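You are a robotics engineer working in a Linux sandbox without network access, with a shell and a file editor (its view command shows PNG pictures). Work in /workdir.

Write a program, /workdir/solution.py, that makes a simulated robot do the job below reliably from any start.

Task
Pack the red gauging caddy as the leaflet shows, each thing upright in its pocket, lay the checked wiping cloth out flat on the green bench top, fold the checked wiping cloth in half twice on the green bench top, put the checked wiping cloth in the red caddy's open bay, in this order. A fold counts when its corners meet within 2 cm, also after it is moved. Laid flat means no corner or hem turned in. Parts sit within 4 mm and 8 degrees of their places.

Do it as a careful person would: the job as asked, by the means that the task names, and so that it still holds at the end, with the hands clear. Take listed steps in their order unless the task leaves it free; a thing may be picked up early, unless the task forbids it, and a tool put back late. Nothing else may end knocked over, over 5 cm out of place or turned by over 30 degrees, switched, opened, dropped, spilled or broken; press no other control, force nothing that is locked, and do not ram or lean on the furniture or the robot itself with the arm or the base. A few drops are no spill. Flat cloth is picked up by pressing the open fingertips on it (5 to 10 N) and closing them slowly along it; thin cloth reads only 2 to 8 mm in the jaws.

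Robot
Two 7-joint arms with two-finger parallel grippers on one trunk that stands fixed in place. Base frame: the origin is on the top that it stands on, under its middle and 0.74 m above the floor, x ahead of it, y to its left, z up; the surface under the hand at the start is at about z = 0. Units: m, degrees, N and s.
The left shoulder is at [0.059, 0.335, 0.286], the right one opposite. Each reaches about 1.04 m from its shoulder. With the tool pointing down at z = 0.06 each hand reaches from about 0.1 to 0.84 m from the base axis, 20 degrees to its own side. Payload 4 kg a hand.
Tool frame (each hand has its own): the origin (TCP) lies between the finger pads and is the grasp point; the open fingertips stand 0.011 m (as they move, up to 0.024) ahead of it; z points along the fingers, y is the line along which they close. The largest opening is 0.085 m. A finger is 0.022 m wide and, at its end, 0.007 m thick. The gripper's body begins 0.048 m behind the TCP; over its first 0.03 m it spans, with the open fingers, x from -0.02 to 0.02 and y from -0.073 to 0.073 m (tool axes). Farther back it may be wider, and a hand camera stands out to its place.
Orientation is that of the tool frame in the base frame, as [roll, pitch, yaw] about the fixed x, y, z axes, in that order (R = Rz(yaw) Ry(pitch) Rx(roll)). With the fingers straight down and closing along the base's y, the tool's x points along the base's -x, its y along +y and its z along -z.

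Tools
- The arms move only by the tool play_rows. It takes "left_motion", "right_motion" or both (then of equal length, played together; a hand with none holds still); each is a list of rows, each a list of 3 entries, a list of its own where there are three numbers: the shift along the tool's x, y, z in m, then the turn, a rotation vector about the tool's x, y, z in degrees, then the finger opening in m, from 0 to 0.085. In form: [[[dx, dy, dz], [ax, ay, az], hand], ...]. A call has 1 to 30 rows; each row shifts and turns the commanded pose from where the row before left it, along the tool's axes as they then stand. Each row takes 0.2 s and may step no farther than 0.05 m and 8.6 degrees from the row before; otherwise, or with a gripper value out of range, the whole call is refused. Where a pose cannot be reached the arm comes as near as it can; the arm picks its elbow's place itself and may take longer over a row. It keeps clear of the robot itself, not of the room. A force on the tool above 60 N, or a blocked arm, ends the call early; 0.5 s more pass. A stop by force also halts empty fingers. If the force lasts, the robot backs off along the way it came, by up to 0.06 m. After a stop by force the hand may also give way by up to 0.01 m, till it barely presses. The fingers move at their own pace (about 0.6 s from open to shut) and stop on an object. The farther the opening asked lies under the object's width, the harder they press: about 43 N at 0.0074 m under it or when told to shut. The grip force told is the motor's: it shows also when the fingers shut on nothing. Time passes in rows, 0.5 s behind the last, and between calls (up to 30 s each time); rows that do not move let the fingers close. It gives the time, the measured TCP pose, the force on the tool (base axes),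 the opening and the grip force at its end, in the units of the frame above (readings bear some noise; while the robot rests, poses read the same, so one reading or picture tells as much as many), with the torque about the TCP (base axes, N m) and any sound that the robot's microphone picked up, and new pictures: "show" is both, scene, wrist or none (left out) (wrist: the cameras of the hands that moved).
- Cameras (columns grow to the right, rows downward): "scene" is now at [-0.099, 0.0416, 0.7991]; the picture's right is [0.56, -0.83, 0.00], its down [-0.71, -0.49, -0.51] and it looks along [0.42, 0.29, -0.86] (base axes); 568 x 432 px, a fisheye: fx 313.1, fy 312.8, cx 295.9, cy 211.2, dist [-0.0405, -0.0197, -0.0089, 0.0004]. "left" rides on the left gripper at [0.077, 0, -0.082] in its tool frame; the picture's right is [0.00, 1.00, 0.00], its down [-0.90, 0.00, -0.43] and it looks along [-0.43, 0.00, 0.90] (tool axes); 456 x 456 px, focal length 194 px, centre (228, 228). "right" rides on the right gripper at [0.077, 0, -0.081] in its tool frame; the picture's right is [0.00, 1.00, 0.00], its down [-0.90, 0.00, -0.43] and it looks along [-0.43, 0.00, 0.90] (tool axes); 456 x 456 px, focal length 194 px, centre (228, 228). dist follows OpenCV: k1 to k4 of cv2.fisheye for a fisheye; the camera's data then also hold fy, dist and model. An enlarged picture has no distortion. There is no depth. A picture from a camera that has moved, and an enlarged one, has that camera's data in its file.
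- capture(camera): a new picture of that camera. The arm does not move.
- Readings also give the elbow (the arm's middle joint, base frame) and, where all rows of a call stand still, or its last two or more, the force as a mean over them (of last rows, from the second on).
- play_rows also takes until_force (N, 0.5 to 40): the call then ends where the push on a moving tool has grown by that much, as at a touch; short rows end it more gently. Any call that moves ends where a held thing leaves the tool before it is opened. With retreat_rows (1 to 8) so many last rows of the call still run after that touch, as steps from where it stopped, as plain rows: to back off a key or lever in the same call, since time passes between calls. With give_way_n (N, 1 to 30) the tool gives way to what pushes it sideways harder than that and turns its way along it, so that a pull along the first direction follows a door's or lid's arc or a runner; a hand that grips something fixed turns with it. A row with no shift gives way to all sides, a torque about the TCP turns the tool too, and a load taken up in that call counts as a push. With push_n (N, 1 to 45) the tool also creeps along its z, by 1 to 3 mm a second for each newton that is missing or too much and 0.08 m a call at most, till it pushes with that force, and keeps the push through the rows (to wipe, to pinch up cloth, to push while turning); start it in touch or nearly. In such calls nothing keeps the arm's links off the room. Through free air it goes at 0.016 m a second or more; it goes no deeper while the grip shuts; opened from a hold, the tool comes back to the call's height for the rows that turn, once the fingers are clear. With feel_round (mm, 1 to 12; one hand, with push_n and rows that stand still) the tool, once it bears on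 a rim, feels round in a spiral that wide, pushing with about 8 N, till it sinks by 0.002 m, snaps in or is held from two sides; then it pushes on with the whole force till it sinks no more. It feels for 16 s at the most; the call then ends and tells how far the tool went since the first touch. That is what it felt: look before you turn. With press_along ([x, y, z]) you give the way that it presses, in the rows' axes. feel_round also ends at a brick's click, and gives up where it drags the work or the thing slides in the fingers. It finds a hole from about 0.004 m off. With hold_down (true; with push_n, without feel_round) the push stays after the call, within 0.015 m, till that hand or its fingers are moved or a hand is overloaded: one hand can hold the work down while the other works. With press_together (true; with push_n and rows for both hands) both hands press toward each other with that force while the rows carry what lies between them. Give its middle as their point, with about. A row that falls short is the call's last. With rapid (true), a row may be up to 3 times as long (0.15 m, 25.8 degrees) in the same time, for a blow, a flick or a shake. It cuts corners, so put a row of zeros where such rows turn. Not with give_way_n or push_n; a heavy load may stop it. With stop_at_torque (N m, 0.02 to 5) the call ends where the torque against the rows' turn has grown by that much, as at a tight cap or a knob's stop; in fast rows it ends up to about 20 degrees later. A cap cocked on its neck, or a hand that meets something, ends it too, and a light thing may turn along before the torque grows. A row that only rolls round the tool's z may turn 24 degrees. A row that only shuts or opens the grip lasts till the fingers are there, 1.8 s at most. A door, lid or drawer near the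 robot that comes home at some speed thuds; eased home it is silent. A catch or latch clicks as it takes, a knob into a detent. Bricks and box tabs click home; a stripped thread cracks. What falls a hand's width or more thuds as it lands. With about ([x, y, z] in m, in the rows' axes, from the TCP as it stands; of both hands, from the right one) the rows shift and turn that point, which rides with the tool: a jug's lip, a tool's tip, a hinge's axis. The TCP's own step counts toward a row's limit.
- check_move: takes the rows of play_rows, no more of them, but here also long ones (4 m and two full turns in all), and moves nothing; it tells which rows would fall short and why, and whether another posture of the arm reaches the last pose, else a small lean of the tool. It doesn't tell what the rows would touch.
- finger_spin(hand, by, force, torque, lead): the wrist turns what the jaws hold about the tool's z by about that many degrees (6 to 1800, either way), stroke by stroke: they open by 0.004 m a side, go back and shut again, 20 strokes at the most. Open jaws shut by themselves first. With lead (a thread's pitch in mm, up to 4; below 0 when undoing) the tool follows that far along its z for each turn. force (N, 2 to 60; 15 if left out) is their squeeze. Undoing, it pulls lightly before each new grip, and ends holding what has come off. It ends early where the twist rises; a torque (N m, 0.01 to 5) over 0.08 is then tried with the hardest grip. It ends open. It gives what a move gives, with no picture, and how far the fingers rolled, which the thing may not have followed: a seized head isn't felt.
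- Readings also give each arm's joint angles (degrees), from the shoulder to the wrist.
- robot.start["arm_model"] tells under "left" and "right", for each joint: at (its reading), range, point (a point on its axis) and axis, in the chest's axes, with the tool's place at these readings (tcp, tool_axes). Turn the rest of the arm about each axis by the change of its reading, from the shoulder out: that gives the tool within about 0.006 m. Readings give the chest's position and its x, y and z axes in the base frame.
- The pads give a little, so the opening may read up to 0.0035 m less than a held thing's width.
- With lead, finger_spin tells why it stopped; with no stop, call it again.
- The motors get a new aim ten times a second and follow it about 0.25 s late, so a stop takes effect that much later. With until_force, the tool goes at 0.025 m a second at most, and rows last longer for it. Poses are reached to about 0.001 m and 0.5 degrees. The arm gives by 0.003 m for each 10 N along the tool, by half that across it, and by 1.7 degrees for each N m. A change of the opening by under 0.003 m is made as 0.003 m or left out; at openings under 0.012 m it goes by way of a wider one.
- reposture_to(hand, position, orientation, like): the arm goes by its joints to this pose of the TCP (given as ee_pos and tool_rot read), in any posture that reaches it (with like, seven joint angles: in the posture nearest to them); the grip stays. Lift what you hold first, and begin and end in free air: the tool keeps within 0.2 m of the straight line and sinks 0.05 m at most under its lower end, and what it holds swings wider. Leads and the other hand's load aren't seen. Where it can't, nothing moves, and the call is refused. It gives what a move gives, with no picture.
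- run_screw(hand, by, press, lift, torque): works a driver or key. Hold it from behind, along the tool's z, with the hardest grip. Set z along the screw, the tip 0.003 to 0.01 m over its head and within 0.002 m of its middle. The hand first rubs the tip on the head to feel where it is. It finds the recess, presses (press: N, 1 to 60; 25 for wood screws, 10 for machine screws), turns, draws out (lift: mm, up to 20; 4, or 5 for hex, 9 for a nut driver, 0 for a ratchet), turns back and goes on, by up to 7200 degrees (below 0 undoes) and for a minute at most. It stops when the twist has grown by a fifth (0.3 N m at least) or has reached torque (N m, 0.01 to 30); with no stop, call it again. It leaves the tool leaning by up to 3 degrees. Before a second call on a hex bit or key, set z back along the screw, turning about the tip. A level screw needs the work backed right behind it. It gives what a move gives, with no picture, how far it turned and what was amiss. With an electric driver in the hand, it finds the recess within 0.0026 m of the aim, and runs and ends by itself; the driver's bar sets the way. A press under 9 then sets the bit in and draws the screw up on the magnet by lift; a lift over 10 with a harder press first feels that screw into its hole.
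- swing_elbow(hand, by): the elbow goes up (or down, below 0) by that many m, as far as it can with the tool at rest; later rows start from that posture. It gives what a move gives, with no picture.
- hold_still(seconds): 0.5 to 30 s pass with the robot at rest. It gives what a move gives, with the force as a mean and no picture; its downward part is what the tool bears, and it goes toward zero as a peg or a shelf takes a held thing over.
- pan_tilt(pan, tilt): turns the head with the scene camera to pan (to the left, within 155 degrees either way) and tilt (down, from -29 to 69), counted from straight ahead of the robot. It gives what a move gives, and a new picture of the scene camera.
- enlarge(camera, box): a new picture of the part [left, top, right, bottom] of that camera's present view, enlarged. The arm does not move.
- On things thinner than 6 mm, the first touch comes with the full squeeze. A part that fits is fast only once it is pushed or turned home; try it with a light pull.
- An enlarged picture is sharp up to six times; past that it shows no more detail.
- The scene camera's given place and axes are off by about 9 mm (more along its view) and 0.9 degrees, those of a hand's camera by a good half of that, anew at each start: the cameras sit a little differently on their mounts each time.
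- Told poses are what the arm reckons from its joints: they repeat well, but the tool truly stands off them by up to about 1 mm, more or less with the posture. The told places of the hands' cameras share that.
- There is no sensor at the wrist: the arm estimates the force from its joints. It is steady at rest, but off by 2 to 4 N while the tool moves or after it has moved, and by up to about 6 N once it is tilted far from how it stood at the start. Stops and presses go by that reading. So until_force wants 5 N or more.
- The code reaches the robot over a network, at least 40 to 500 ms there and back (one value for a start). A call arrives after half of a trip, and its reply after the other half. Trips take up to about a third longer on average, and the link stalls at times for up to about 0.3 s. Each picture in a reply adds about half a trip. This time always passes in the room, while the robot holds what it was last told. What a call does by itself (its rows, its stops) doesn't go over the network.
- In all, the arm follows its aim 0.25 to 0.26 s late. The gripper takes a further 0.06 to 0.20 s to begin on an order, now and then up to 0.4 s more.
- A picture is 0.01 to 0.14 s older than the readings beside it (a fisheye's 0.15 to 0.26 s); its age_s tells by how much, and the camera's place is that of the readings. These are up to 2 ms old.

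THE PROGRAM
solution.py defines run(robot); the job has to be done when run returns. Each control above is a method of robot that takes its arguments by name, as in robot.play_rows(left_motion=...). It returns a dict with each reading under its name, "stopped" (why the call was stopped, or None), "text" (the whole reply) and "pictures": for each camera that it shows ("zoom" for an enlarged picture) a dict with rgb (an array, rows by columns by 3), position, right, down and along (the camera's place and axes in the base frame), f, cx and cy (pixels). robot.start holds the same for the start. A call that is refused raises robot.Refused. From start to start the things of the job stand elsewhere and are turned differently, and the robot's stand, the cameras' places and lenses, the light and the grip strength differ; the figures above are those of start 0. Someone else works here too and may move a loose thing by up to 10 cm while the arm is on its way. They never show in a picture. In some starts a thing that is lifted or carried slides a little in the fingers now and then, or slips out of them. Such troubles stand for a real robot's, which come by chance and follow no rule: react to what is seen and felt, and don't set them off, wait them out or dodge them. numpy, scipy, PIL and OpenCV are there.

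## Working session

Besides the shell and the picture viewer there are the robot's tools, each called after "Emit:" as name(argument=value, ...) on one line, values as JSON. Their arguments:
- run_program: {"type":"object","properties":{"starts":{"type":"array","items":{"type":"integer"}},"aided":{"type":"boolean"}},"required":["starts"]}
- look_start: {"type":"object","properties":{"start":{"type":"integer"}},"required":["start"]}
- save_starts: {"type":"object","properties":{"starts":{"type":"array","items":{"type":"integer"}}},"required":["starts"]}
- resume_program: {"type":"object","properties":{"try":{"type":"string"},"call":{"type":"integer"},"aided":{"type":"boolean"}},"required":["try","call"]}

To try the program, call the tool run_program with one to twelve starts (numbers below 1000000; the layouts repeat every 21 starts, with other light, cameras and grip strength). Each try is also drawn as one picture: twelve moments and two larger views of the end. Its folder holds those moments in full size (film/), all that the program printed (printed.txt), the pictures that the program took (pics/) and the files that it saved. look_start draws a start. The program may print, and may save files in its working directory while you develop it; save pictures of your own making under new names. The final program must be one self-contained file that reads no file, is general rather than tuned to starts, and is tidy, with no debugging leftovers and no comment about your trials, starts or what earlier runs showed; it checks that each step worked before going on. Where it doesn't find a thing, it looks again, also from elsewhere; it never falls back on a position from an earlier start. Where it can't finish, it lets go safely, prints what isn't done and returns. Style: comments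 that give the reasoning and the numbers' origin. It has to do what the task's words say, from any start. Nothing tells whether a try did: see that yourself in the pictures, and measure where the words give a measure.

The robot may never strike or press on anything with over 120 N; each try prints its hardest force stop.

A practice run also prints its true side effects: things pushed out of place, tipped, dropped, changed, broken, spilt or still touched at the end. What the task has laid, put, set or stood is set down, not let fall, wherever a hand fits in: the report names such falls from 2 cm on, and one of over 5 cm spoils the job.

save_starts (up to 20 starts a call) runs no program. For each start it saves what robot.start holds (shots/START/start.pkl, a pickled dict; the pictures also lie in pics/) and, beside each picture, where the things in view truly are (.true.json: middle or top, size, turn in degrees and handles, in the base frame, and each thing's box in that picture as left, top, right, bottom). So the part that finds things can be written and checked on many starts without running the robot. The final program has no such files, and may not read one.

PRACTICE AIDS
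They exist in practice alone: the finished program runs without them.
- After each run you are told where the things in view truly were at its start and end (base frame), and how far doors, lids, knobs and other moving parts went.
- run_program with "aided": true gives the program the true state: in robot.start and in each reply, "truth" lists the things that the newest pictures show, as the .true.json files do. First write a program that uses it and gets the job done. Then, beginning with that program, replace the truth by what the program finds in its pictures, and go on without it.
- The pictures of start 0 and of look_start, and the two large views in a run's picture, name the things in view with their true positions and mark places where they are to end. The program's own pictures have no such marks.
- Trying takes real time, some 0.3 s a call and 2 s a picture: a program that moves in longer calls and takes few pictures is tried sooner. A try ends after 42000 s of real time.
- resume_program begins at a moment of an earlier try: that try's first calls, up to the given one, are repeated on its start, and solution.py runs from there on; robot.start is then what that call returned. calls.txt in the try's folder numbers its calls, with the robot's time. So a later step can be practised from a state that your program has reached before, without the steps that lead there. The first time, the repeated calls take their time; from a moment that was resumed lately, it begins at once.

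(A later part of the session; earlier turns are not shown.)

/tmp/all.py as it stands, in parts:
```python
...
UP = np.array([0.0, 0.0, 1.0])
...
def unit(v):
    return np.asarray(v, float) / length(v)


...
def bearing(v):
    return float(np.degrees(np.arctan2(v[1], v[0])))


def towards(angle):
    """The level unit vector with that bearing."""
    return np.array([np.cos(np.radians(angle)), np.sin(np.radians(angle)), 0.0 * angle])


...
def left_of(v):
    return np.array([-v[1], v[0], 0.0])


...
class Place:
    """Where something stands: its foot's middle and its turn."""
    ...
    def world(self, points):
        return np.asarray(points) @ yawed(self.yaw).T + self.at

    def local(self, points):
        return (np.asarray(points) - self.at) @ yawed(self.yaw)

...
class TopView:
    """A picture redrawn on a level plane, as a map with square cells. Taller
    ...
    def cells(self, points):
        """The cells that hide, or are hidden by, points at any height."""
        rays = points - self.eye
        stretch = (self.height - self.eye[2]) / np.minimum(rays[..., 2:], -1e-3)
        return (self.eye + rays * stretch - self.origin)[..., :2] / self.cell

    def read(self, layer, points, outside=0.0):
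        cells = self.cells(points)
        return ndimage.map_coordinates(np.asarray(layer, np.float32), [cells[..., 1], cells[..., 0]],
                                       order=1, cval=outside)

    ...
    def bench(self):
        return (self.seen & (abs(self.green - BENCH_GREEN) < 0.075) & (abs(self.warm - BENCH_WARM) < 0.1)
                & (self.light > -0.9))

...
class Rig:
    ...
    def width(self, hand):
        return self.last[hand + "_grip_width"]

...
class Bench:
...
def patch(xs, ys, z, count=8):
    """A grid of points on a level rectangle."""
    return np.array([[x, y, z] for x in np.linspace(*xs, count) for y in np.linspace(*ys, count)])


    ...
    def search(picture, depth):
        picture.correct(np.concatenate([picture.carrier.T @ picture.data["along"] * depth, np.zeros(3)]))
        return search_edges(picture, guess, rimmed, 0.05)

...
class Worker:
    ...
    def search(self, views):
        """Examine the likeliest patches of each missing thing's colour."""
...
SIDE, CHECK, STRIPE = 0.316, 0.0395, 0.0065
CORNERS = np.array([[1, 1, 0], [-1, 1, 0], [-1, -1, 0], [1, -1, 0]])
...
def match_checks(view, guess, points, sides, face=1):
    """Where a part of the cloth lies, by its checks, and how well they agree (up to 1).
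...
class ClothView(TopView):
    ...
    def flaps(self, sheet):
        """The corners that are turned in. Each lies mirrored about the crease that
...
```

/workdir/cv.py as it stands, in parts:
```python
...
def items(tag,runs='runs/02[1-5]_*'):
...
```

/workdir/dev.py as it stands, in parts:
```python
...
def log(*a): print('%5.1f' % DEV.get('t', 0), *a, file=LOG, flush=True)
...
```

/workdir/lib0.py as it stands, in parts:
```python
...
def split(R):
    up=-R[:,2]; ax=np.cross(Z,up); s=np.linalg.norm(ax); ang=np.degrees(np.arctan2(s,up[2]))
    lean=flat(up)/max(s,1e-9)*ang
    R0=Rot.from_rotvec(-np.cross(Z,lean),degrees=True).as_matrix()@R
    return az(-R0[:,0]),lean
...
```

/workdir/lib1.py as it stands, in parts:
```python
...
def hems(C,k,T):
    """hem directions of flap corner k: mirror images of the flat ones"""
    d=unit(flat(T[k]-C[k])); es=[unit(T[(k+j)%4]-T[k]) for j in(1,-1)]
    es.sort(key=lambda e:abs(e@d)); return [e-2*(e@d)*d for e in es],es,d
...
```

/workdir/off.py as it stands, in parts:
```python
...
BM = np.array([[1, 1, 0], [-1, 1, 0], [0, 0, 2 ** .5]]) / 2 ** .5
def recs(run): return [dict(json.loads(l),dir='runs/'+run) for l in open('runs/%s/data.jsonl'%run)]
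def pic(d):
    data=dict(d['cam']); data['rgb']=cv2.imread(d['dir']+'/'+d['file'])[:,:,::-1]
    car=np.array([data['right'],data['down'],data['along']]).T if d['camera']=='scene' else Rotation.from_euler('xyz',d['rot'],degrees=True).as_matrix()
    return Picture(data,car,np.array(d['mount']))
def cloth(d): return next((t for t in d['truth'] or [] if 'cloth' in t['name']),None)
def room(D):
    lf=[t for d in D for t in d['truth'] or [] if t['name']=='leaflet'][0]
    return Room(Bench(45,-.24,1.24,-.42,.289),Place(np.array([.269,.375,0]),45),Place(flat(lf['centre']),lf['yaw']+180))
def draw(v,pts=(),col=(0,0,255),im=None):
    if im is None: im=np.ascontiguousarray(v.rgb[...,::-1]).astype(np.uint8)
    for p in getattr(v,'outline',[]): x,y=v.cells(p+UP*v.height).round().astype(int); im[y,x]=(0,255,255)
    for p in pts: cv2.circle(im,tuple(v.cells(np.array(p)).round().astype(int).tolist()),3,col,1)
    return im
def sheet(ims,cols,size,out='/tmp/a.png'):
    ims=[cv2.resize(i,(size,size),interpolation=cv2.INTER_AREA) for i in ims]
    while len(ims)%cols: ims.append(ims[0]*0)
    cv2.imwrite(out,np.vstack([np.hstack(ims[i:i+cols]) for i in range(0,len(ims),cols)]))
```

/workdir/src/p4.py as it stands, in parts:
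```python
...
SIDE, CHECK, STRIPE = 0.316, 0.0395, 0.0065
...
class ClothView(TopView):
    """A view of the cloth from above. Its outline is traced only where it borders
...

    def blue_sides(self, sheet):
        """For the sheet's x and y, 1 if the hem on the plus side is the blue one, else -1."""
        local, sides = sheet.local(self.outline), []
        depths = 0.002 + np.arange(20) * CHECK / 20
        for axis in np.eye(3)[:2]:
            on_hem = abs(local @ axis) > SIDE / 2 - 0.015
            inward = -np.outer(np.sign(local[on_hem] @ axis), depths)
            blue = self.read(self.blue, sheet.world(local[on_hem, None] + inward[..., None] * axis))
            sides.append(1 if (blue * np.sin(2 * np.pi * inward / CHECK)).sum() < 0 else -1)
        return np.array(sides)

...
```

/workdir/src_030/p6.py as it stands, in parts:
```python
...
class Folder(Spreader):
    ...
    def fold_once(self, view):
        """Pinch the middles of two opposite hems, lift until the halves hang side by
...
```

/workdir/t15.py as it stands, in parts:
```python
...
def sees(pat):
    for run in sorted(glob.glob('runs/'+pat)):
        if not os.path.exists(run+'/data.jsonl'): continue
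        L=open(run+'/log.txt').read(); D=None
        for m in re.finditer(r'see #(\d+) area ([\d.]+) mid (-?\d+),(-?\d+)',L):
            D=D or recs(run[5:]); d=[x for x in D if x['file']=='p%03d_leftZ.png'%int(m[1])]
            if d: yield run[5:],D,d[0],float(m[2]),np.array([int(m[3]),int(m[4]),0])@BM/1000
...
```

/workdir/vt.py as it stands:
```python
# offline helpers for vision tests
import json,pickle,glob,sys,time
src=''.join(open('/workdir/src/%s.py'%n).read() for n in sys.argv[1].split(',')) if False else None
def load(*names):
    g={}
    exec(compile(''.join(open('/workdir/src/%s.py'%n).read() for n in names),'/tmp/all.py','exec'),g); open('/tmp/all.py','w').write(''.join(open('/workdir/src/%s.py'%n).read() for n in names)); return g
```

View /tmp/a.png

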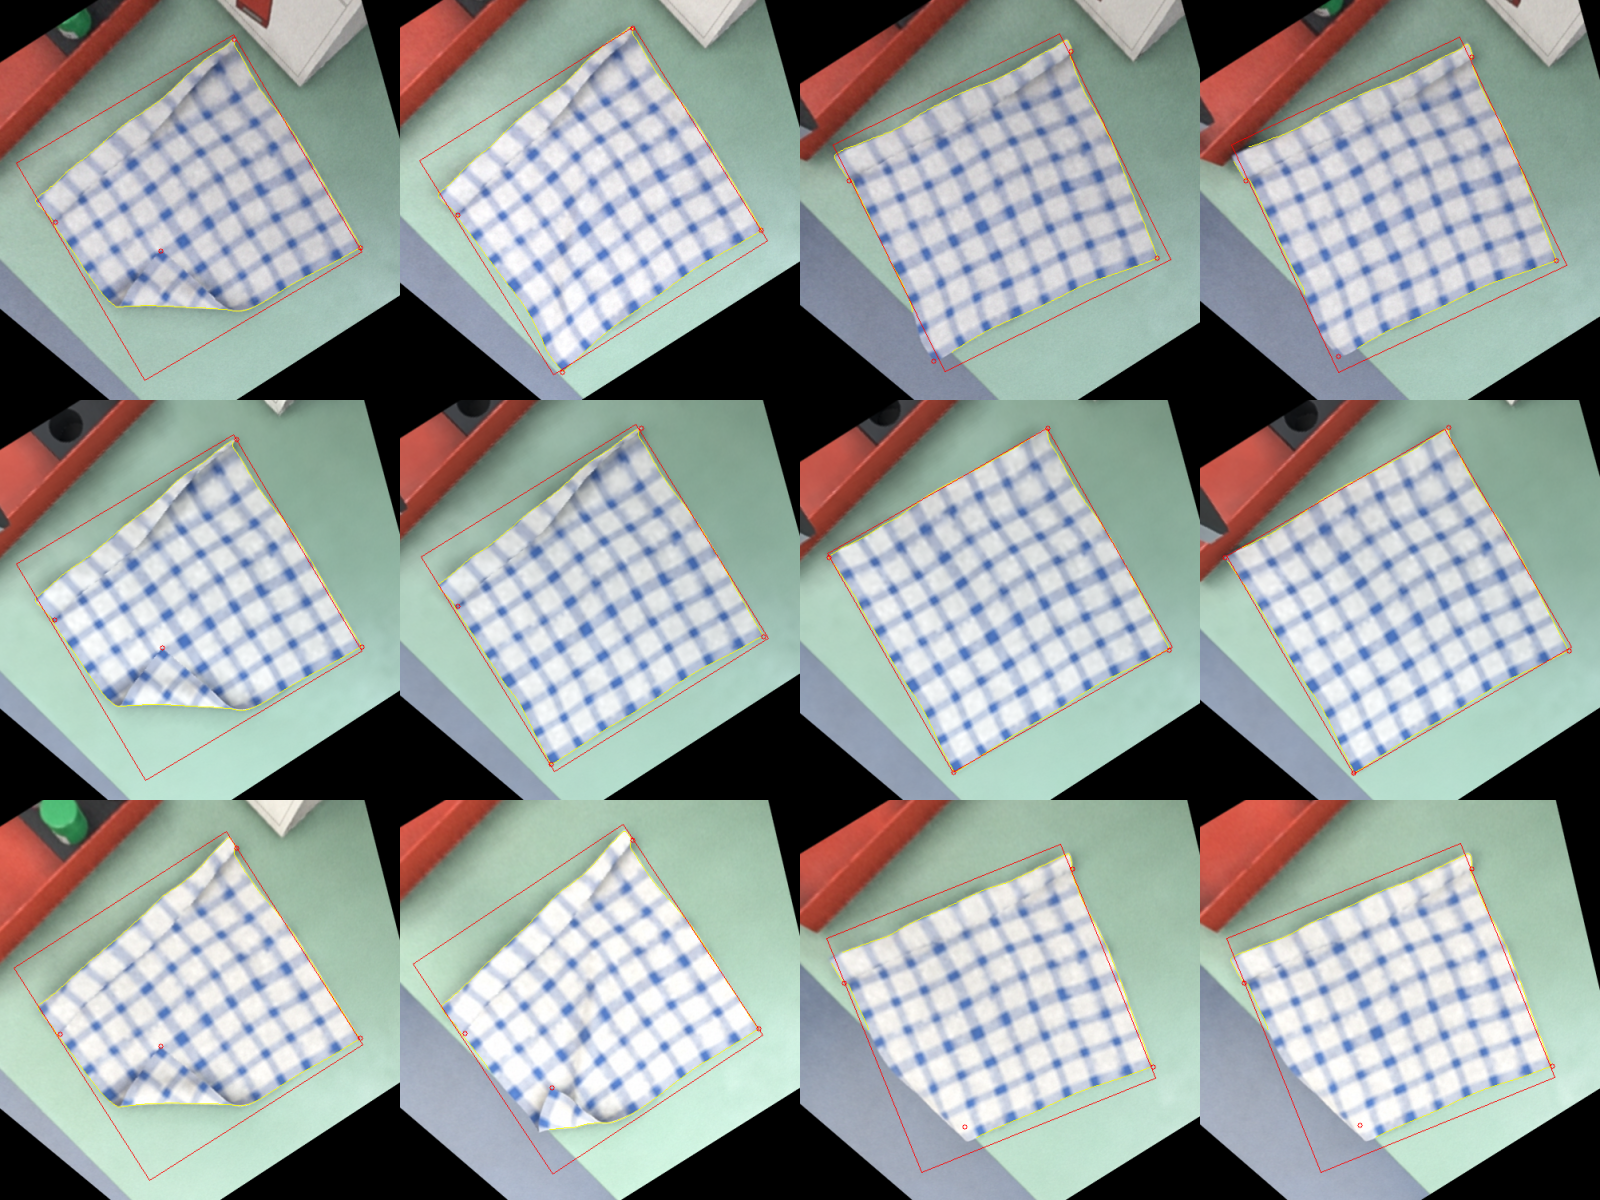

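```bash
cd /workdir && cat > t22.py <<'E'
import re,glob,numpy as np
np.set_printoptions(precision=0,suppress=True,linewidth=200)
def cs(l): return np.array([[int(k) for k in m] for m in re.findall(r'(-?\d+),(-?\d+),(-?\d+)',l)[-4:]])
import sys
for run in sorted(sum((glob.glob('runs/%s_*'%b) for b in sys.argv[1:]),[])):
    try: L=open(run+'/log.txt').read()
    except: continue
    if '== spread' not in L: continue
    L=L[L.index('== spread'):].split('\n'); last=None; out=[]; w=''
    for l in L:
        if '== fold_once' in l: break
        if ' pinch left' in l: w=l.split()[-1]
        if 'CL turned' in l or 'CL brushed' in l:
            c=cs(l); k=3 if 'turned' in l else 3
            out.append('%s%s d3 %s c1z %d>%d op %s'%(l.split()[2][0].upper(),(' w'+w) if 'turned' in l else '',(c[3]-last[3])[:2],last[1][2],c[1][2],l.split()[-3]))
        if 'CL ' in l: last=cs(l)
    m=re.search(r'== fold_once.*?see #\d+ area 0.[45].*?PAIRS (\S+ \S+ \S+ \S+)','\n'.join(L),re.S)
    print(run[5:].replace('_start',':'),' | '.join(out[:3]),'||',m[1] if m else '')
E
python t22.py 028 029 030
```

```text
028:43 B d3 [0 0] c1z 14>29 op 0.71 || 
028:50 B d3 [-2  0] c1z 14>13 op 0.71 || 
028:69 T w2.9 d3 [-24 -38] c1z 11>1 op 0.89 | B d3 [-1 -1] c1z 1>1 op 0.98 || 2-1 -3,-18 3-0 -4,-10
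028:70 T w2.8 d3 [-31 -50] c1z 8>1 op 0.89 | B d3 [35 59] c1z 1>1 op 0.95 | B d3 [0 0] c1z 1>1 op 0.97 || 
028:71 T w2.0 d3 [-41 -62] c1z 8>1 op 0.9 | B d3 [ 0 -1] c1z 1>1 op 0.97 || 2-1 -3,-13 3-0 -5,-11
028:72 T w2.3 d3 [-20 -35] c1z 8>1 op 0.9 | B d3 [ 0 -3] c1z 1>1 op 0.97 || 2-1 -2,-18 3-0 -2,-10
028:73 T w2.4 d3 [-26 -42] c1z 9>1 op 0.9 | B d3 [ 0 -2] c1z 1>1 op 0.98 || 2-1 -9,-1 3-0 -7,-16
028:74  || 
028:75 T w2.6 d3 [-40 -62] c1z 10>4 op 0.81 | B d3 [15 24] c1z 4>5 op 0.89 | B d3 [-16  41] c1z 5>4 op 0.91 || 
028:76 T w2.4 d3 [-20 -37] c1z 8>1 op 0.9 | B d3 [ 0 -1] c1z 1>1 op 0.98 || 2-1 -2,-12 3-0 1,-7
028:77 T w2.2 d3 [-35 -52] c1z 8>1 op 0.89 | B d3 [ 0 -1] c1z 1>1 op 0.97 || 2-1 -6,-13 3-0 -6,-6
028:78 T w1.7 d3 [-31 -51] c1z 8>1 op 0.9 | B d3 [3 7] c1z 1>1 op 0.98 || 2-1 -5,-17 3-0 -4,-11
029:79 T w2.5 d3 [-25 -36] c1z 9>1 op 0.89 | B d3 [-1 -1] c1z 1>1 op 0.97 || 2-1 -6,-5 3-0 -2,-8
029:80 T w1.4 d3 [-50 -72] c1z 8>1 op 0.9 | B d3 [ 1 -2] c1z 1>1 op 0.98 || 2-1 -8,-5 3-0 -4,-7
029:81 T w2.5 d3 [-35 -55] c1z 8>1 op 0.89 | B d3 [-1 -1] c1z 1>1 op 0.97 || 2-1 -7,-3 3-0 -6,-10
029:82 T w2.3 d3 [-23 -37] c1z 8>1 op 0.89 | B d3 [10 28] c1z 1>1 op 0.96 || 2-1 -8,-6 3-0 -7,-8
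029:83 T w2.5 d3 [-27 -41] c1z 8>1 op 0.89 | B d3 [ 9 21] c1z 1>1 op 0.98 || 2-1 -6,-7 3-0 -7,-1
029:84 T w2.8 d3 [-28 -49] c1z 8>1 op 0.89 | B d3 [-1 -1] c1z 1>1 op 0.98 || 2-1 -8,-2 3-0 -5,-13
029:85 T w2.3 d3 [-35 -58] c1z 9>4 op 0.81 | B d3 [ 8 16] c1z 4>5 op 0.9 | B d3 [-1  6] c1z 5>15 op 0.99 || 2-1 -20,-28 3-0 -0,-9
029:86 T w2.4 d3 [-18 -31] c1z 8>1 op 0.9 | B d3 [-1 -1] c1z 1>1 op 0.98 || 2-1 1,-29 3-0 2,-12
029:91 T w2.2 d3 [-43 -73] c1z 8>1 op 0.9 | B d3 [-1 -1] c1z 1>1 op 0.98 || 2-1 -5,-5 3-0 -2,-8
029:92 T w2.3 d3 [-24 -41] c1z 8>1 op 0.9 | B d3 [42 55] c1z 1>1 op 0.94 || 2-1 -7,-5 3-0 -6,-6
029:95 T w2.3 d3 [-26 -39] c1z 8>1 op 0.89 | B d3 [14 37] c1z 1>1 op 0.95 || 2-1 -6,-3 3-0 -4,3
030:100 T w1.9 d3 [-28 -45] c1z 8>1 op 0.9 | B d3 [ 0 -2] c1z 1>1 op 0.98 || 2-1 -5,-7 3-0 -3,-8
030:101 T w3.7 d3 [-35 -55] c1z 8>1 op 0.9 | B d3 [0 0] c1z 1>1 op 0.98 || 2-1 -9,-3 3-0 -4,-14
030:102 T w2.4 d3 [-31 -48] c1z 8>1 op 0.89 | B d3 [1 0] c1z 1>1 op 0.97 || 2-1 -5,-7 3-0 -2,-5
030:88 T w2.6 d3 [-22 -37] c1z 8>1 op 0.89 | B d3 [25 43] c1z 1>1 op 0.96 || 2-1 -7,-6 3-0 -4,-1
030:89 T w2.3 d3 [-38 -57] c1z 9>1 op 0.9 | B d3 [-1  0] c1z 1>1 op 0.98 || 2-1 -5,-26 3-0 -1,-5
030:90 T w3.2 d3 [-47 -66] c1z 13>4 op 0.78 | B d3 [45 69] c1z 4>4 op 0.82 | B d3 [-15  56] c1z 4>6 op 0.87 || 
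030:93 T w2.5 d3 [-27 -41] c1z 8>1 op 0.89 | B d3 [34 61] c1z 1>1 op 0.94 || 2-1 -4,-6 3-0 -11,-4
030:94  || 
030:96 T w3.6 d3 [-30 -41] c1z 9>1 op 0.89 | B d3 [ 0 -2] c1z 1>1 op 0.97 || 2-1 -7,-2 3-0 -3,-5
030:97 T w1.9 d3 [-23 -46] c1z 8>1 op 0.9 | B d3 [16 26] c1z 1>1 op 0.99 || 2-1 -6,-4 3-0 -2,-6
030:98 T w2.5 d3 [-34 -52] c1z 8>1 op 0.89 | B d3 [ 0 -2] c1z 1>1 op 0.97 || 2-1 -5,-6 3-0 -2,-5
030:99 T w2.7 d3 [-36 -53] c1z 8>1 op 0.89 | B d3 [-1 -1] c1z 1>1 op 0.98 || 2-1 -5,-3 3-0 -2,-2
```

```bash
cd /workdir && for r in runs/029_* runs/030_*; do f=$r/log.txt; [ -f $f ] || continue; echo "$(basename $r | sed 's/_start/:/') $(grep -E 'pinch right' $f | tail -1 | awk '{print $4,$6}') $(grep -E 'hem right' $f | tail -1 | sed -E 's/.*middle//; s/ +/ /g') | $(grep -A400 '== fold_once' $f | grep 'CL seen PAIRS' | head -1 | awk '{print $6,$8}') | $(grep -A400 '== fold_once' $f | grep -B30 'hem left' | grep sheet | tail -1 | sed -E 's/.*yaw//')"; done | cut -c1-200
```

```text
029:79 641,74,0 2.5  2.2,-2.1 hem len 319 [ 76. 76. 21. 37. -14. 30. -11.] | -6,-5 -2,-8 |  12.1 true in sheet 163,152 -150,160 -156,-157 159,-159
029:80 645,74,0 2.5  0.9,-0.9 hem len 315 [ 78. 78. 23. 34. -9. 31. -22.] | -8,-5 -4,-7 |  7.4 true in sheet 159,154 -153,158 -157,-155 158,-159
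029:81 646,74,0 2.5  1.4,-0.7 hem len 318 [ 76. 77. 18. 35. -9. 31. -14.] | -7,-3 -6,-10 |  11.9 true in sheet 159,155 -153,160 -152,-156 157,-157
029:82 639,75,0 2.3  -0.7,-1.9 hem len 317 [ 74. 76. 16. 36. -12. 31. -8.] | -8,-6 -7,-8 |  14.4 true in sheet 166,157 -151,163 -159,-156 158,-157
029:83 646,72,0 2.5  3.5,-0.4 hem len 319 [ 75. 76. 17. 38. -12. 27. -10.] | -6,-7 -7,-1 |  13.6 true in sheet 160,167 -156,159 -152,-157 161,-148
029:84 642,79,0 2.5  -0.2,0.3 hem len 318 [ 72. 76. 4. 38. 12. 27. -24.] | -8,-2 -5,-13 |  13.0 true in sheet 160,152 -153,160 -152,-156 157,-157
029:85 646,80,0 3.6  -3.9,1.4 hem len 312 [ 71. 77. 4. 33. 7. 31. -17.] | -20,-28 -0,-9 |  14.6 true in sheet 160,157 -146,157 -151,-156 160,-156
029:86 642,76,0 2.4  0.3,-1.6 hem len 318 [ 76. 76. 19. 37. -13. 30. -11.] | 1,-29 2,-12 |  13.0 true in sheet 162,155 -151,162 -155,-155 157,-156
029:91 641,80,0 2.2  0.7,-0.9 hem len 318 [ 77. 77. 20. 38. -9. 28. -18.] | -5,-5 -2,-8 |  10.2 true in sheet 160,153 -152,163 -153,-153 155,-157
029:92 650,83,0 2.3  -0.3,-1.1 hem len 318 [ 80. 79. 27. 36. -11. 28. -25.] | -7,-5 -6,-6 |  6.7 true in sheet 159,157 -153,160 -157,-159 159,-152
029:95 646,79,0 2.3  -1.4,-1.0 hem len 317 [ 76. 77. 21. 36. -19. 30. -4.] | -6,-3 -4,3 |  15.4 true in sheet 166,160 -150,163 -155,-155 160,-155
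030:100 645,75,0 3.3  -2.0,-2.3 hem len 317 [ 71. 77. 1. 34. 16. 32. -26.] | -5,-7 -3,-8 |  11.2 true in sheet 163,154 -150,162 -153,-154 160,-156
030:101 642,74,0 2.8  3.4,-1.2 hem len 320 [ 72. 76. 2. 37. 15. 30. -25.] | -9,-3 -4,-14 |  11.8 true in sheet 160,151 -154,159 -156,-158 158,-157
030:102 641,75,0 3.2  0.9,-0.1 hem len 319 [ 76. 76. 20. 38. -16. 29. -8.] | -5,-7 -2,-5 |  13.6 true in sheet 162,153 -151,161 -151,-155 157,-157
030:88 646,77,0 2.6  0.6,-2.3 hem len 319 [ 75. 76. 16. 38. -6. 26. -16.] | -7,-6 -4,-1 |  12.1 true in sheet 156,169 -159,162 -152,-159 163,-142
030:89 648,75,0 2.0  0.6,-2.5 hem len 317 [ 71. 77. -2. 35. 21. 30. -28.] | -5,-26 -1,-5 |  11.6 true in sheet 162,153 -150,160 -149,-155 159,-156
030:90 651,73,0 0.0 910.6 hem right FAILED |  |  20.4 true in sheet 142,153 -107,158 -119,-157 145,-152
030:93 653,82,0 2.5  1.4,-0.8 hem len 317 [ 74. 77. 11. 36. 3. 26. -21.] | -4,-6 -11,-4 |  11.6 true in sheet 153,169 -160,160 -153,-159 161,-142
030:94   |  | 
030:96 643,75,0 2.9  2.9,-1.5 hem len 319 [ 72. 76. 5. 38. 10. 28. -22.] | -7,-2 -3,-5 |  13.2 true in sheet 160,156 -152,158 -150,-157 159,-156
030:97 640,76,0 1.9  -0.6,-2.2 hem len 317 [ 75. 76. 20. 36. -18. 32. -4.] | -6,-4 -2,-6 |  15.4 true in sheet 161,153 -152,164 -156,-154 157,-156
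030:98 641,75,0 2.5  0.3,-2.2 hem len 318 [ 76. 76. 19. 37. -10. 30. -16.] | -5,-6 -2,-5 |  10.8 true in sheet 157,160 -156,159 -148,-155 161,-150
030:99 644,76,0 2.3  0.2,-2.1 hem len 317 [ 76. 77. 18. 35. -9. 31. -15.] | -5,-3 -2,-2 |  11.6 true in sheet 161,152 -151,162 -151,-153 156,-159
```

```bash
cd /workdir && cat > t23.py <<'E'
from off import *
import re
ims=[]
for s in (89,88,93,96,97,98,99,102):
    run='030_start%d'%s; L=open('runs/%s/log.txt'%run).read(); n=int(re.findall(r'pinched right #(\d+)',L)[-1])
    im=cv2.imread('runs/%s/p%03d_rightZ.png'%(run,n)); print(s,im.shape); ims.append(im)
sheet(ims,4,450)
E
python t23.py
```

```text
89 (456, 456, 3)
88 (456, 456, 3)
93 (456, 456, 3)
96 (456, 456, 3)
97 (456, 456, 3)
98 (456, 456, 3)
99 (456, 456, 3)
102 (456, 456, 3)
```

View /tmp/a.png

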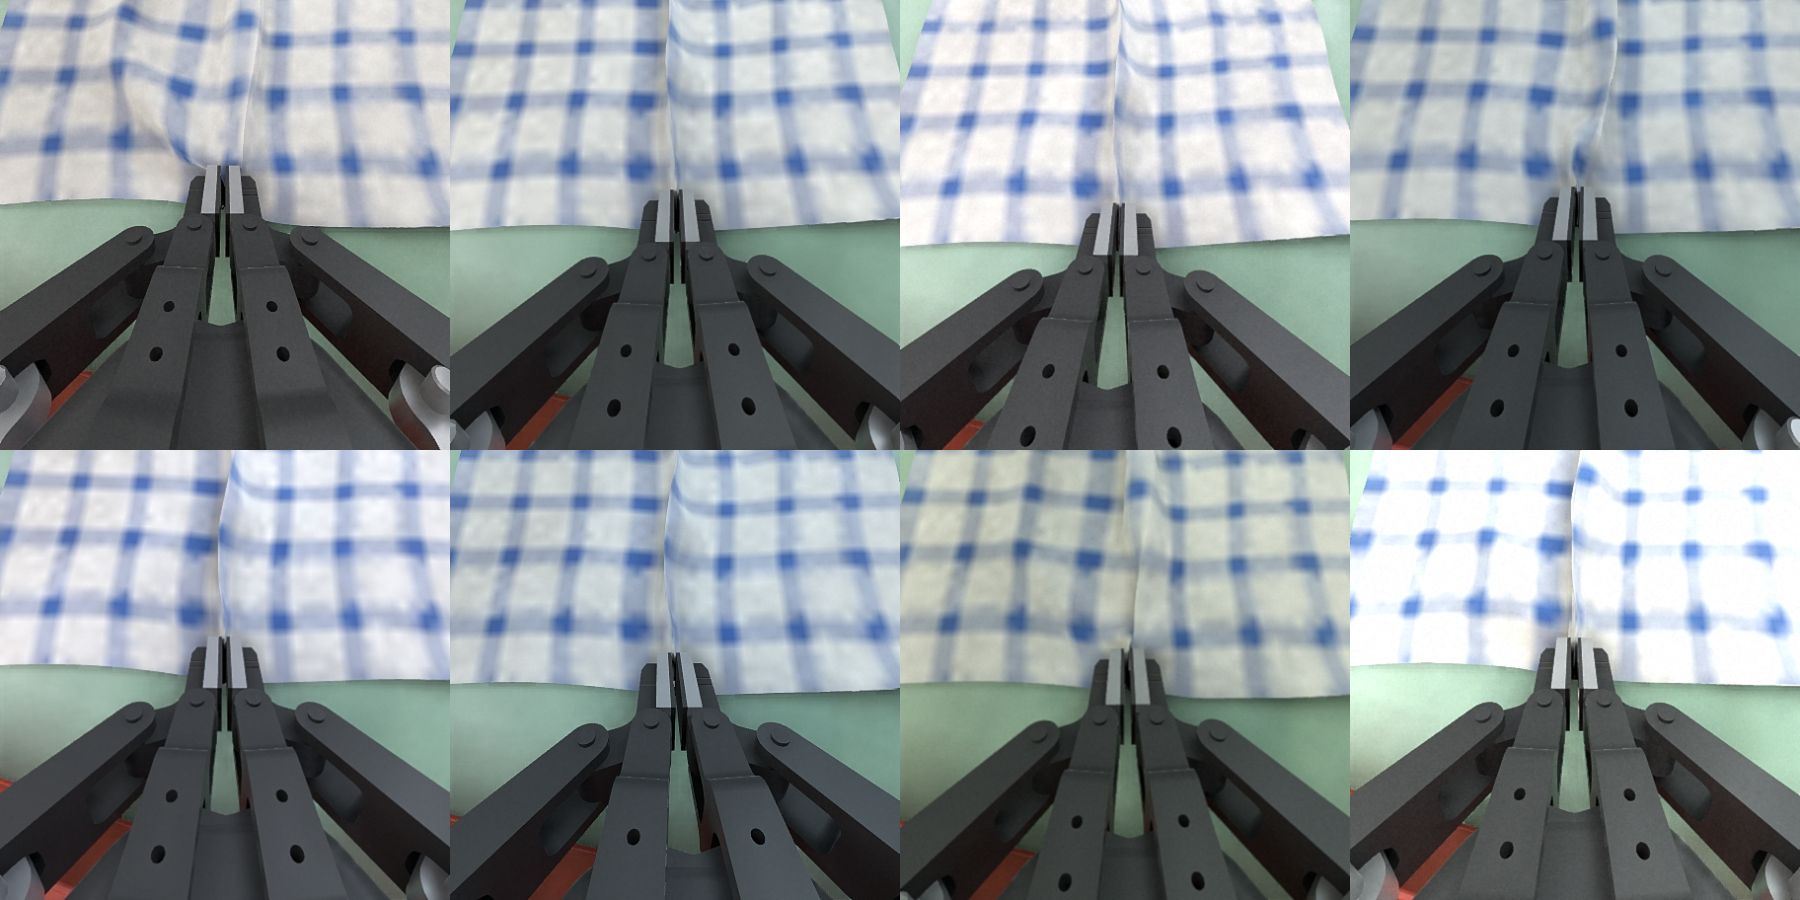

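```bash
cd /workdir && cat t12.py && python t12.py 2>&1 | tail -30
```

```text
from off import *
import re,sys,glob
for f in sorted(glob.glob('runs/%s_start*/log.txt'%sys.argv[1])):
    run=f.split('/')[1]; T=open(f).read()
    if 'fold_once' not in T: continue
    D=recs(run); T=T.split('== fold_once')[1].split('== fold_again')[0].split('\n')
    for i,l in enumerate(T):
        if ' sheet ' in l: yaw=float(re.search(r'yaw (\S+)',l).group(1))+45
        if ' pinch ' in l and ' w ' in l and 'hem' not in l: p=np.array([float(x) for x in l.split()[3].split(',')])/1000@BM; w=l.split()[-1]
        if 'CL pinched' in l:
            hand,n=l.split()[3],int(l.split()[4][1:]); end=1 if hand=='left' else -1
            d=[x for x in D if x['file'].startswith('p%03d'%n)][0]
            mid=Place(Place(p,yaw).world([end*{'left':.0125,'right':.0145}[hand],.002,.002]),yaw)
            v=TopView(pic(d),mid.at,.12,.0005); out=[]
            for side in (1,-1):
                pts=patch((-.004*end,-.055*end),(side*.04,side*(.04+CHECK*1.3)),0,20)
                g=Place(mid.world([0,-side*.017,0]),yaw); b,a=match_checks(v,g,pts,np.array([1,1]))
                out.append((g.local(b.world(pts.mean(0)))-pts.mean(0))[:2]*1000); out.append(np.array([b.yaw-yaw,a*10]))
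            print(run[9:],hand,'w',w,*out,'diff',out[0][0]-out[2][0]>>0 if 0 else np.round([out[0][0]-out[2][0],out[0][1]+out[2][1]],1))
Traceback (most recent call last):
  File "/workdir/t12.py", line 3, in <module>
    for f in sorted(glob.glob('runs/%s_start*/log.txt'%sys.argv[1])):
                                                       ~~~~~~~~^^^
IndexError: list index out of range
```

```bash
cd /workdir && cat > t24.py <<'E'
# checks close beside the jaws
from off import *
import re,sys,glob
for f in sorted(glob.glob('runs/%s_start*/log.txt'%sys.argv[1])):
    run=f.split('/')[1]; T=open(f).read()
    if 'fold_once' not in T: continue
    D=recs(run); T=T.split('== fold_once')[1].split('== fold_again')[0].split('\n')
    for i,l in enumerate(T):
        if ' sheet ' in l: yaw=float(re.search(r'yaw (\S+)',l).group(1))+45
        if ' pinch ' in l and ' w ' in l and 'hem' not in l: p=np.array([float(x) for x in l.split()[3].split(',')])/1000@BM; w=l.split()[-1]
        if 'CL pinched' in l:
            hand,n=l.split()[3],int(l.split()[4][1:]); end=1 if hand=='left' else -1
            d=[x for x in D if x['file'].startswith('p%03d'%n)][0]
            mid=Place(Place(p,yaw).world([end*{'left':.0125,'right':.0145}[hand],.002,.002]),yaw)
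            v=TopView(pic(d),mid.at,.12,.0005); out=[]; ag=[]
            for side in (1,-1):
                pts=patch((-.012*end,-.075*end),(side*.036,side*(.036+CHECK)),0,20)
                g=Place(mid.world([0,-side*.017,0]),yaw); b,a=match_checks(v,g,pts,np.array([1,1]))
                out.append((g.local(b.world(pts.mean(0)))-pts.mean(0))[:2]*1000); ag.append(a)
            print(run[9:],hand,'w',w,*out,'agree %.2f %.2f'%tuple(ag),'diff',np.round([out[0][0]-out[1][0],out[0][1]+out[1][1]],1))
E
python t24.py 030 | sort -k2,2 -s; python t12.py 030 | grep right
```

```text
100 left w 2.2 [8.3 2.5] [  7.  -26.8] agree 0.59 0.71 diff [  1.2 -24.4]
101 left w 3.2 [7.  2.1] [ 1.  -0.3] agree 0.60 0.54 diff [6.  1.8]
102 left w 3.2 [8.6 0.7] [-10.2  -0.9] agree 0.67 0.57 diff [18.8 -0.3]
88 left w 2.6 [5. 2.] [-1.  -0.3] agree 0.57 0.41 diff [5.9 1.6]
89 left w 2.3 [7.  2.6] [  4.7 -28.4] agree 0.66 0.70 diff [  2.3 -25.8]
90 left w 3.6 [7.  1.4] [  6.2 -29.4] agree 0.65 0.66 diff [  0.9 -28. ]
93 left w 2.5 [5.4 1.6] [-10.3   4.6] agree 0.60 0.56 diff [15.8  6.1]
96 left w 3.6 [6.5 3.2] [-8.5  2.4] agree 0.65 0.44 diff [15.   5.6]
97 left w 3.6 [8.1 0.9] [  3.2 -30.4] agree 0.66 0.62 diff [  4.9 -29.5]
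98 left w 2.5 [ 7.3 -0. ] [-6.4  0.4] agree 0.65 0.48 diff [13.6  0.4]
99 left w 2.3 [8.  2.4] [  4.1 -26.7] agree 0.60 0.66 diff [  3.8 -24.4]
100 right w 3.3 [ 7.4 -3.1] [ 1.5 -2.9] agree 0.77 0.76 diff [ 5.9 -6. ]
101 right w 2.8 [8.  7.3] [-0.1 -1.5] agree 0.76 0.77 diff [8.1 5.8]
102 right w 3.2 [ 9.2 -2.5] [ 2.5 -3.3] agree 0.74 0.69 diff [ 6.6 -5.8]
88 right w 2.6 [5.9 3.2] [ 4.2 -1.7] agree 0.79 0.76 diff [1.8 1.4]
89 right w 2.0 [8.2 4.8] [-3.6 -2.7] agree 0.61 0.76 diff [11.8  2.1]
90 right w 0.0 [-8.7 20.1] [-10.6 -15.5] agree 0.56 0.54 diff [2.  4.6]
90 right w 0.0 [-6.1 20.9] [-10.9 -14.3] agree 0.58 0.54 diff [4.8 6.6]
93 right w 2.5 [5.3 4.4] [3.7 1. ] agree 0.78 0.75 diff [1.6 5.5]
96 right w 2.9 [6.7 4.1] [-0.3 -3.4] agree 0.78 0.76 diff [7.  0.6]
97 right w 1.9 [7.9 0.7] [ 0.9 -2.9] agree 0.79 0.75 diff [ 7.1 -2.2]
98 right w 2.5 [7.3 4.3] [ 2.7 -2.3] agree 0.79 0.76 diff [4.6 2. ]
99 right w 2.3 [7.  5.4] [-2.2 -3.2] agree 0.75 0.74 diff [9.1 2.2]
100 right w 3.3 [ 7.5 -4.7] [-0.9  7.4] [ 1.3 -1.3] [1.5 7.6] diff [ 6.2 -6. ]
101 right w 2.8 [6.9 5.7] [-1.5  7.6] [-0.3 -1. ] [1.8 7.9] diff [7.1 4.7]
102 right w 3.2 [ 8.9 -3.3] [-0.3  7.2] [ 1.1 -0.6] [-0.2  7.2] diff [ 7.8 -4. ]
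88 right w 2.6 [5.1 1.8] [1.7 7.7] [ 4.7 -1.3] [4.6 7.8] diff [0.4 0.4]
89 right w 2.0 [7.8 1.6] [3.3 7.2] [-4.5 -1.9] [-0.6  7.6] diff [12.4 -0.3]
90 right w 0.0 [ -5.9 -19. ] [-2.1  5. ] [-11.5 -16.4] [-5.4  4.6] diff [  5.5 -35.4]
90 right w 0.0 [ -4.8 -19.6] [1.5 5.2] [-12.  -15.8] [-8.   4.5] diff [  7.2 -35.4]
93 right w 2.5 [3.9 3.1] [1.5 7.7] [4.4 1.5] [5.7 7.8] diff [-0.5  4.6]
96 right w 2.9 [5.9 3. ] [-0.9  7.6] [-0.6 -3. ] [2.6 7.8] diff [6.5 0. ]
97 right w 1.9 [7. 0.] [-1.2  7.7] [ 1.2 -1.7] [2.2 7.8] diff [ 5.8 -1.7]
98 right w 2.5 [6.  3.3] [-0.6  7.7] [ 2.3 -1.4] [2.7 7.8] diff [3.7 1.9]
99 right w 2.3 [6.2 4. ] [-1.5  7.5] [-1.8 -2.1] [2.1 7.7] diff [8.  1.9]
```

```bash
cd /workdir && python - <<'E'
import re
s=open('src/p4.py').read()
s=s.replace('''    def blue_sides(self, sheet):''','''    def turned_in(self, sheet, side):
        """The sheet's outward direction nearest to `side`, and three points on the
        cloth's edge there, each with what the cloth lacks of its full width."""
        outward = towards(sheet.yaw + 90 * round((bearing(side) - sheet.yaw) / 90))
        out, along, _ = Place(sheet.at, bearing(outward)).local(self.grid[self.mask]).T
        edges = {station: out[abs(along - station) < 0.012].max(initial=0) for station in (-0.11, 0, 0.11)}
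        return outward, [(sheet.at + left_of(outward) * station + outward * edge, SIDE - edge + out.min())
                         for station, edge in edges.items()]

    def blue_sides(self, sheet):''')
open('src/p4.py','w').write(s)
E
cat > t25.py <<'E'
from t15 import *
for b in sys.argv[1:]:
  cur=None; out=[]
  for run,D,d,area,mid in sees(b+'_*'):
    if d['tag']!='spread' or area<.74: continue
    try: R=room(D)
    except IndexError: continue
    v=ClothView(pic(d),mid,R)
    if not v.area: continue
    sh=v.sheet(); o,g=v.turned_in(sh,-R.bench.u)
    if run!=cur: print('\n'+run[9:],end=': '); cur=run
    print('[%s] %.2f'%(' '.join('%.0f'%(x*1000) for _,x in g),(cloth(d) or {}).get('lies_open',0)),end='  ')
E
python t25.py 028 029 030
```

```text
43: [-145 -64 29] 0.69  [-220 -203 -186] 0.71  
50: [-94 -72 10] 0.70  [-47 -99 -70] 0.71  
69: [-1 -5 -4] 0.89  [7 -3 -6] 0.98  [3 -3 -2] 0.99  
70: [21 8 2] 0.89  [9 -2 -5] 0.97  [8 -2 -5] 0.97  [5 -2 -3] 0.99  
71: [0 -4 -1] 0.90  [8 -2 -3] 0.97  [3 -4 -2] 0.99  
72: [-4 -6 -5] 0.90  [-1 -5 -3] 0.97  [-3 -4 -2] 0.99  
73: [-1 -6 -4] 0.90  [6 -3 -6] 0.98  [-3 -5 -3] 1.00  
74: [-69 -35 1] 0.69  [63 66 102] 0.69  
75: [46 31 13] 0.81  [32 15 -4] 0.89  [23 21 23] 0.91  [25 24 25] 0.91  
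76: [-3 -6 -4] 0.90  [7 -2 -4] 0.98  [3 -3 -2] 0.99  
77: [-1 -3 -1] 0.89  [2 -3 -1] 0.97  [-1 -4 -1] 0.99  
78: [-2 -6 -2] 0.90  [10 -1 -2] 0.98  [2 -4 -1] 1.00  
79: [-2 -5 -4] 0.89  [3 -3 -1] 0.97  [-3 -6 -2] 1.00  
80: [-0 -4 -1] 0.90  [9 -1 -1] 0.98  [-1 -4 -0] 0.99  
81: [-1 -4 -2] 0.89  [7 -3 -7] 0.97  [-2 -5 -2] 0.99  
82: [-1 -6 -2] 0.89  [9 -5 -9] 0.96  [1 -7 -6] 1.00  
83: [22 9 -2] 0.89  [7 -2 -4] 0.98  [-1 -4 -2] 1.00  
84: [-0 -4 -2] 0.89  [8 -2 -5] 0.98  [-2 -5 -2] 0.99  
85: [45 31 14] 0.81  [39 28 15] 0.90  [2 -3 -0] 0.99  [0 -4 0] 1.00  
86: [-3 -7 -6] 0.90  [7 -2 -4] 0.98  [2 -4 -3] 0.99  
91: [-0 -6 -2] 0.90  [8 -3 -5] 0.98  [3 -3 -1] 0.99  
92: [-2 -6 -5] 0.90  [7 -4 -7] 0.98  [5 -2 -2] 0.98  
95: [20 7 -1] 0.89  [7 -3 -3] 0.97  [2 -5 -5] 1.00  
100: [-0 -6 -1] 0.90  [8 -2 -3] 0.98  [2 -5 -1] 1.00  
101: [0 -3 -1] 0.90  [1 -3 -1] 0.98  [-2 -4 -1] 1.00  
102: [22 9 0] 0.89  [0 -3 -1] 0.97  [-1 -4 -1] 0.99  
88: [16 5 -2] 0.89  [4 -3 -3] 0.98  [-1 -4 -2] 1.00  
89: [-0 -4 -2] 0.90  [-1 -4 -2] 0.98  [3 -3 -3] 0.99  
90: [56 39 22] 0.78  [62 41 21] 0.82  [38 33 31] 0.87  [39 34 32] 0.87  [39 32 30] 0.84  [30 27 28] 0.89  [31 27 29] 0.91  
93: [20 9 -1] 0.89  [1 -3 -1] 0.97  [4 -2 -4] 0.99  
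96: [-1 -4 -3] 0.89  [-0 -3 -1] 0.97  [-1 -4 -1] 0.99  
97: [-2 -7 -3] 0.90  [8 -3 -2] 0.99  [2 -4 -1] 1.00  
98: [-0 -4 -2] 0.89  [1 -3 -1] 0.97  [-1 -4 -2] 0.99  
99: [-0 -3 -1] 0.89  [0 -3 -0] 0.98  [-2 -4 -1] 0.99  
```

```bash
cd /workdir && cat > t21.py <<'E'
from t15 import *
ims=[]
for pat in ('030_start93','030_start88','029_start92','030_start96'):
    S=[s for s in sees(pat) if s[3]>.74]
    for i in (0,1):
        run,D,d,area,mid=S[i]; v=ClothView(pic(d),mid,room(D),half=.25); sh=v.sheet(); F=v.flaps(sh)
        im=draw(v,list(np.array(cloth(d)['own_corners'])))
        for f in F:
            o=unit(f.home-f.tip); st=f.tip+unit(f.hems.sum(0))*.02+o*max(0,f.reach/2-.065)
            cv2.line(im,*[tuple(v.cells(p+UP*.003).round().astype(int).tolist()) for p in (st,f.home+o*.012)],(0,0,0),1); print(run,f.reach)
        cv2.polylines(im,[v.cells(sh.world(CORNERS*SIDE/2)+UP*.003).round().astype(np.int32)],True,(0,0,255),1); ims.append(im)
sheet(ims,4,400)
E
python t21.py
```

```text
030_start93 0.16300852160428478
030_start93 0.04744433821462158
030_start88 0.16643421832187183
029_start92 0.17127622980311066
030_start96 0.1691443274111107
```

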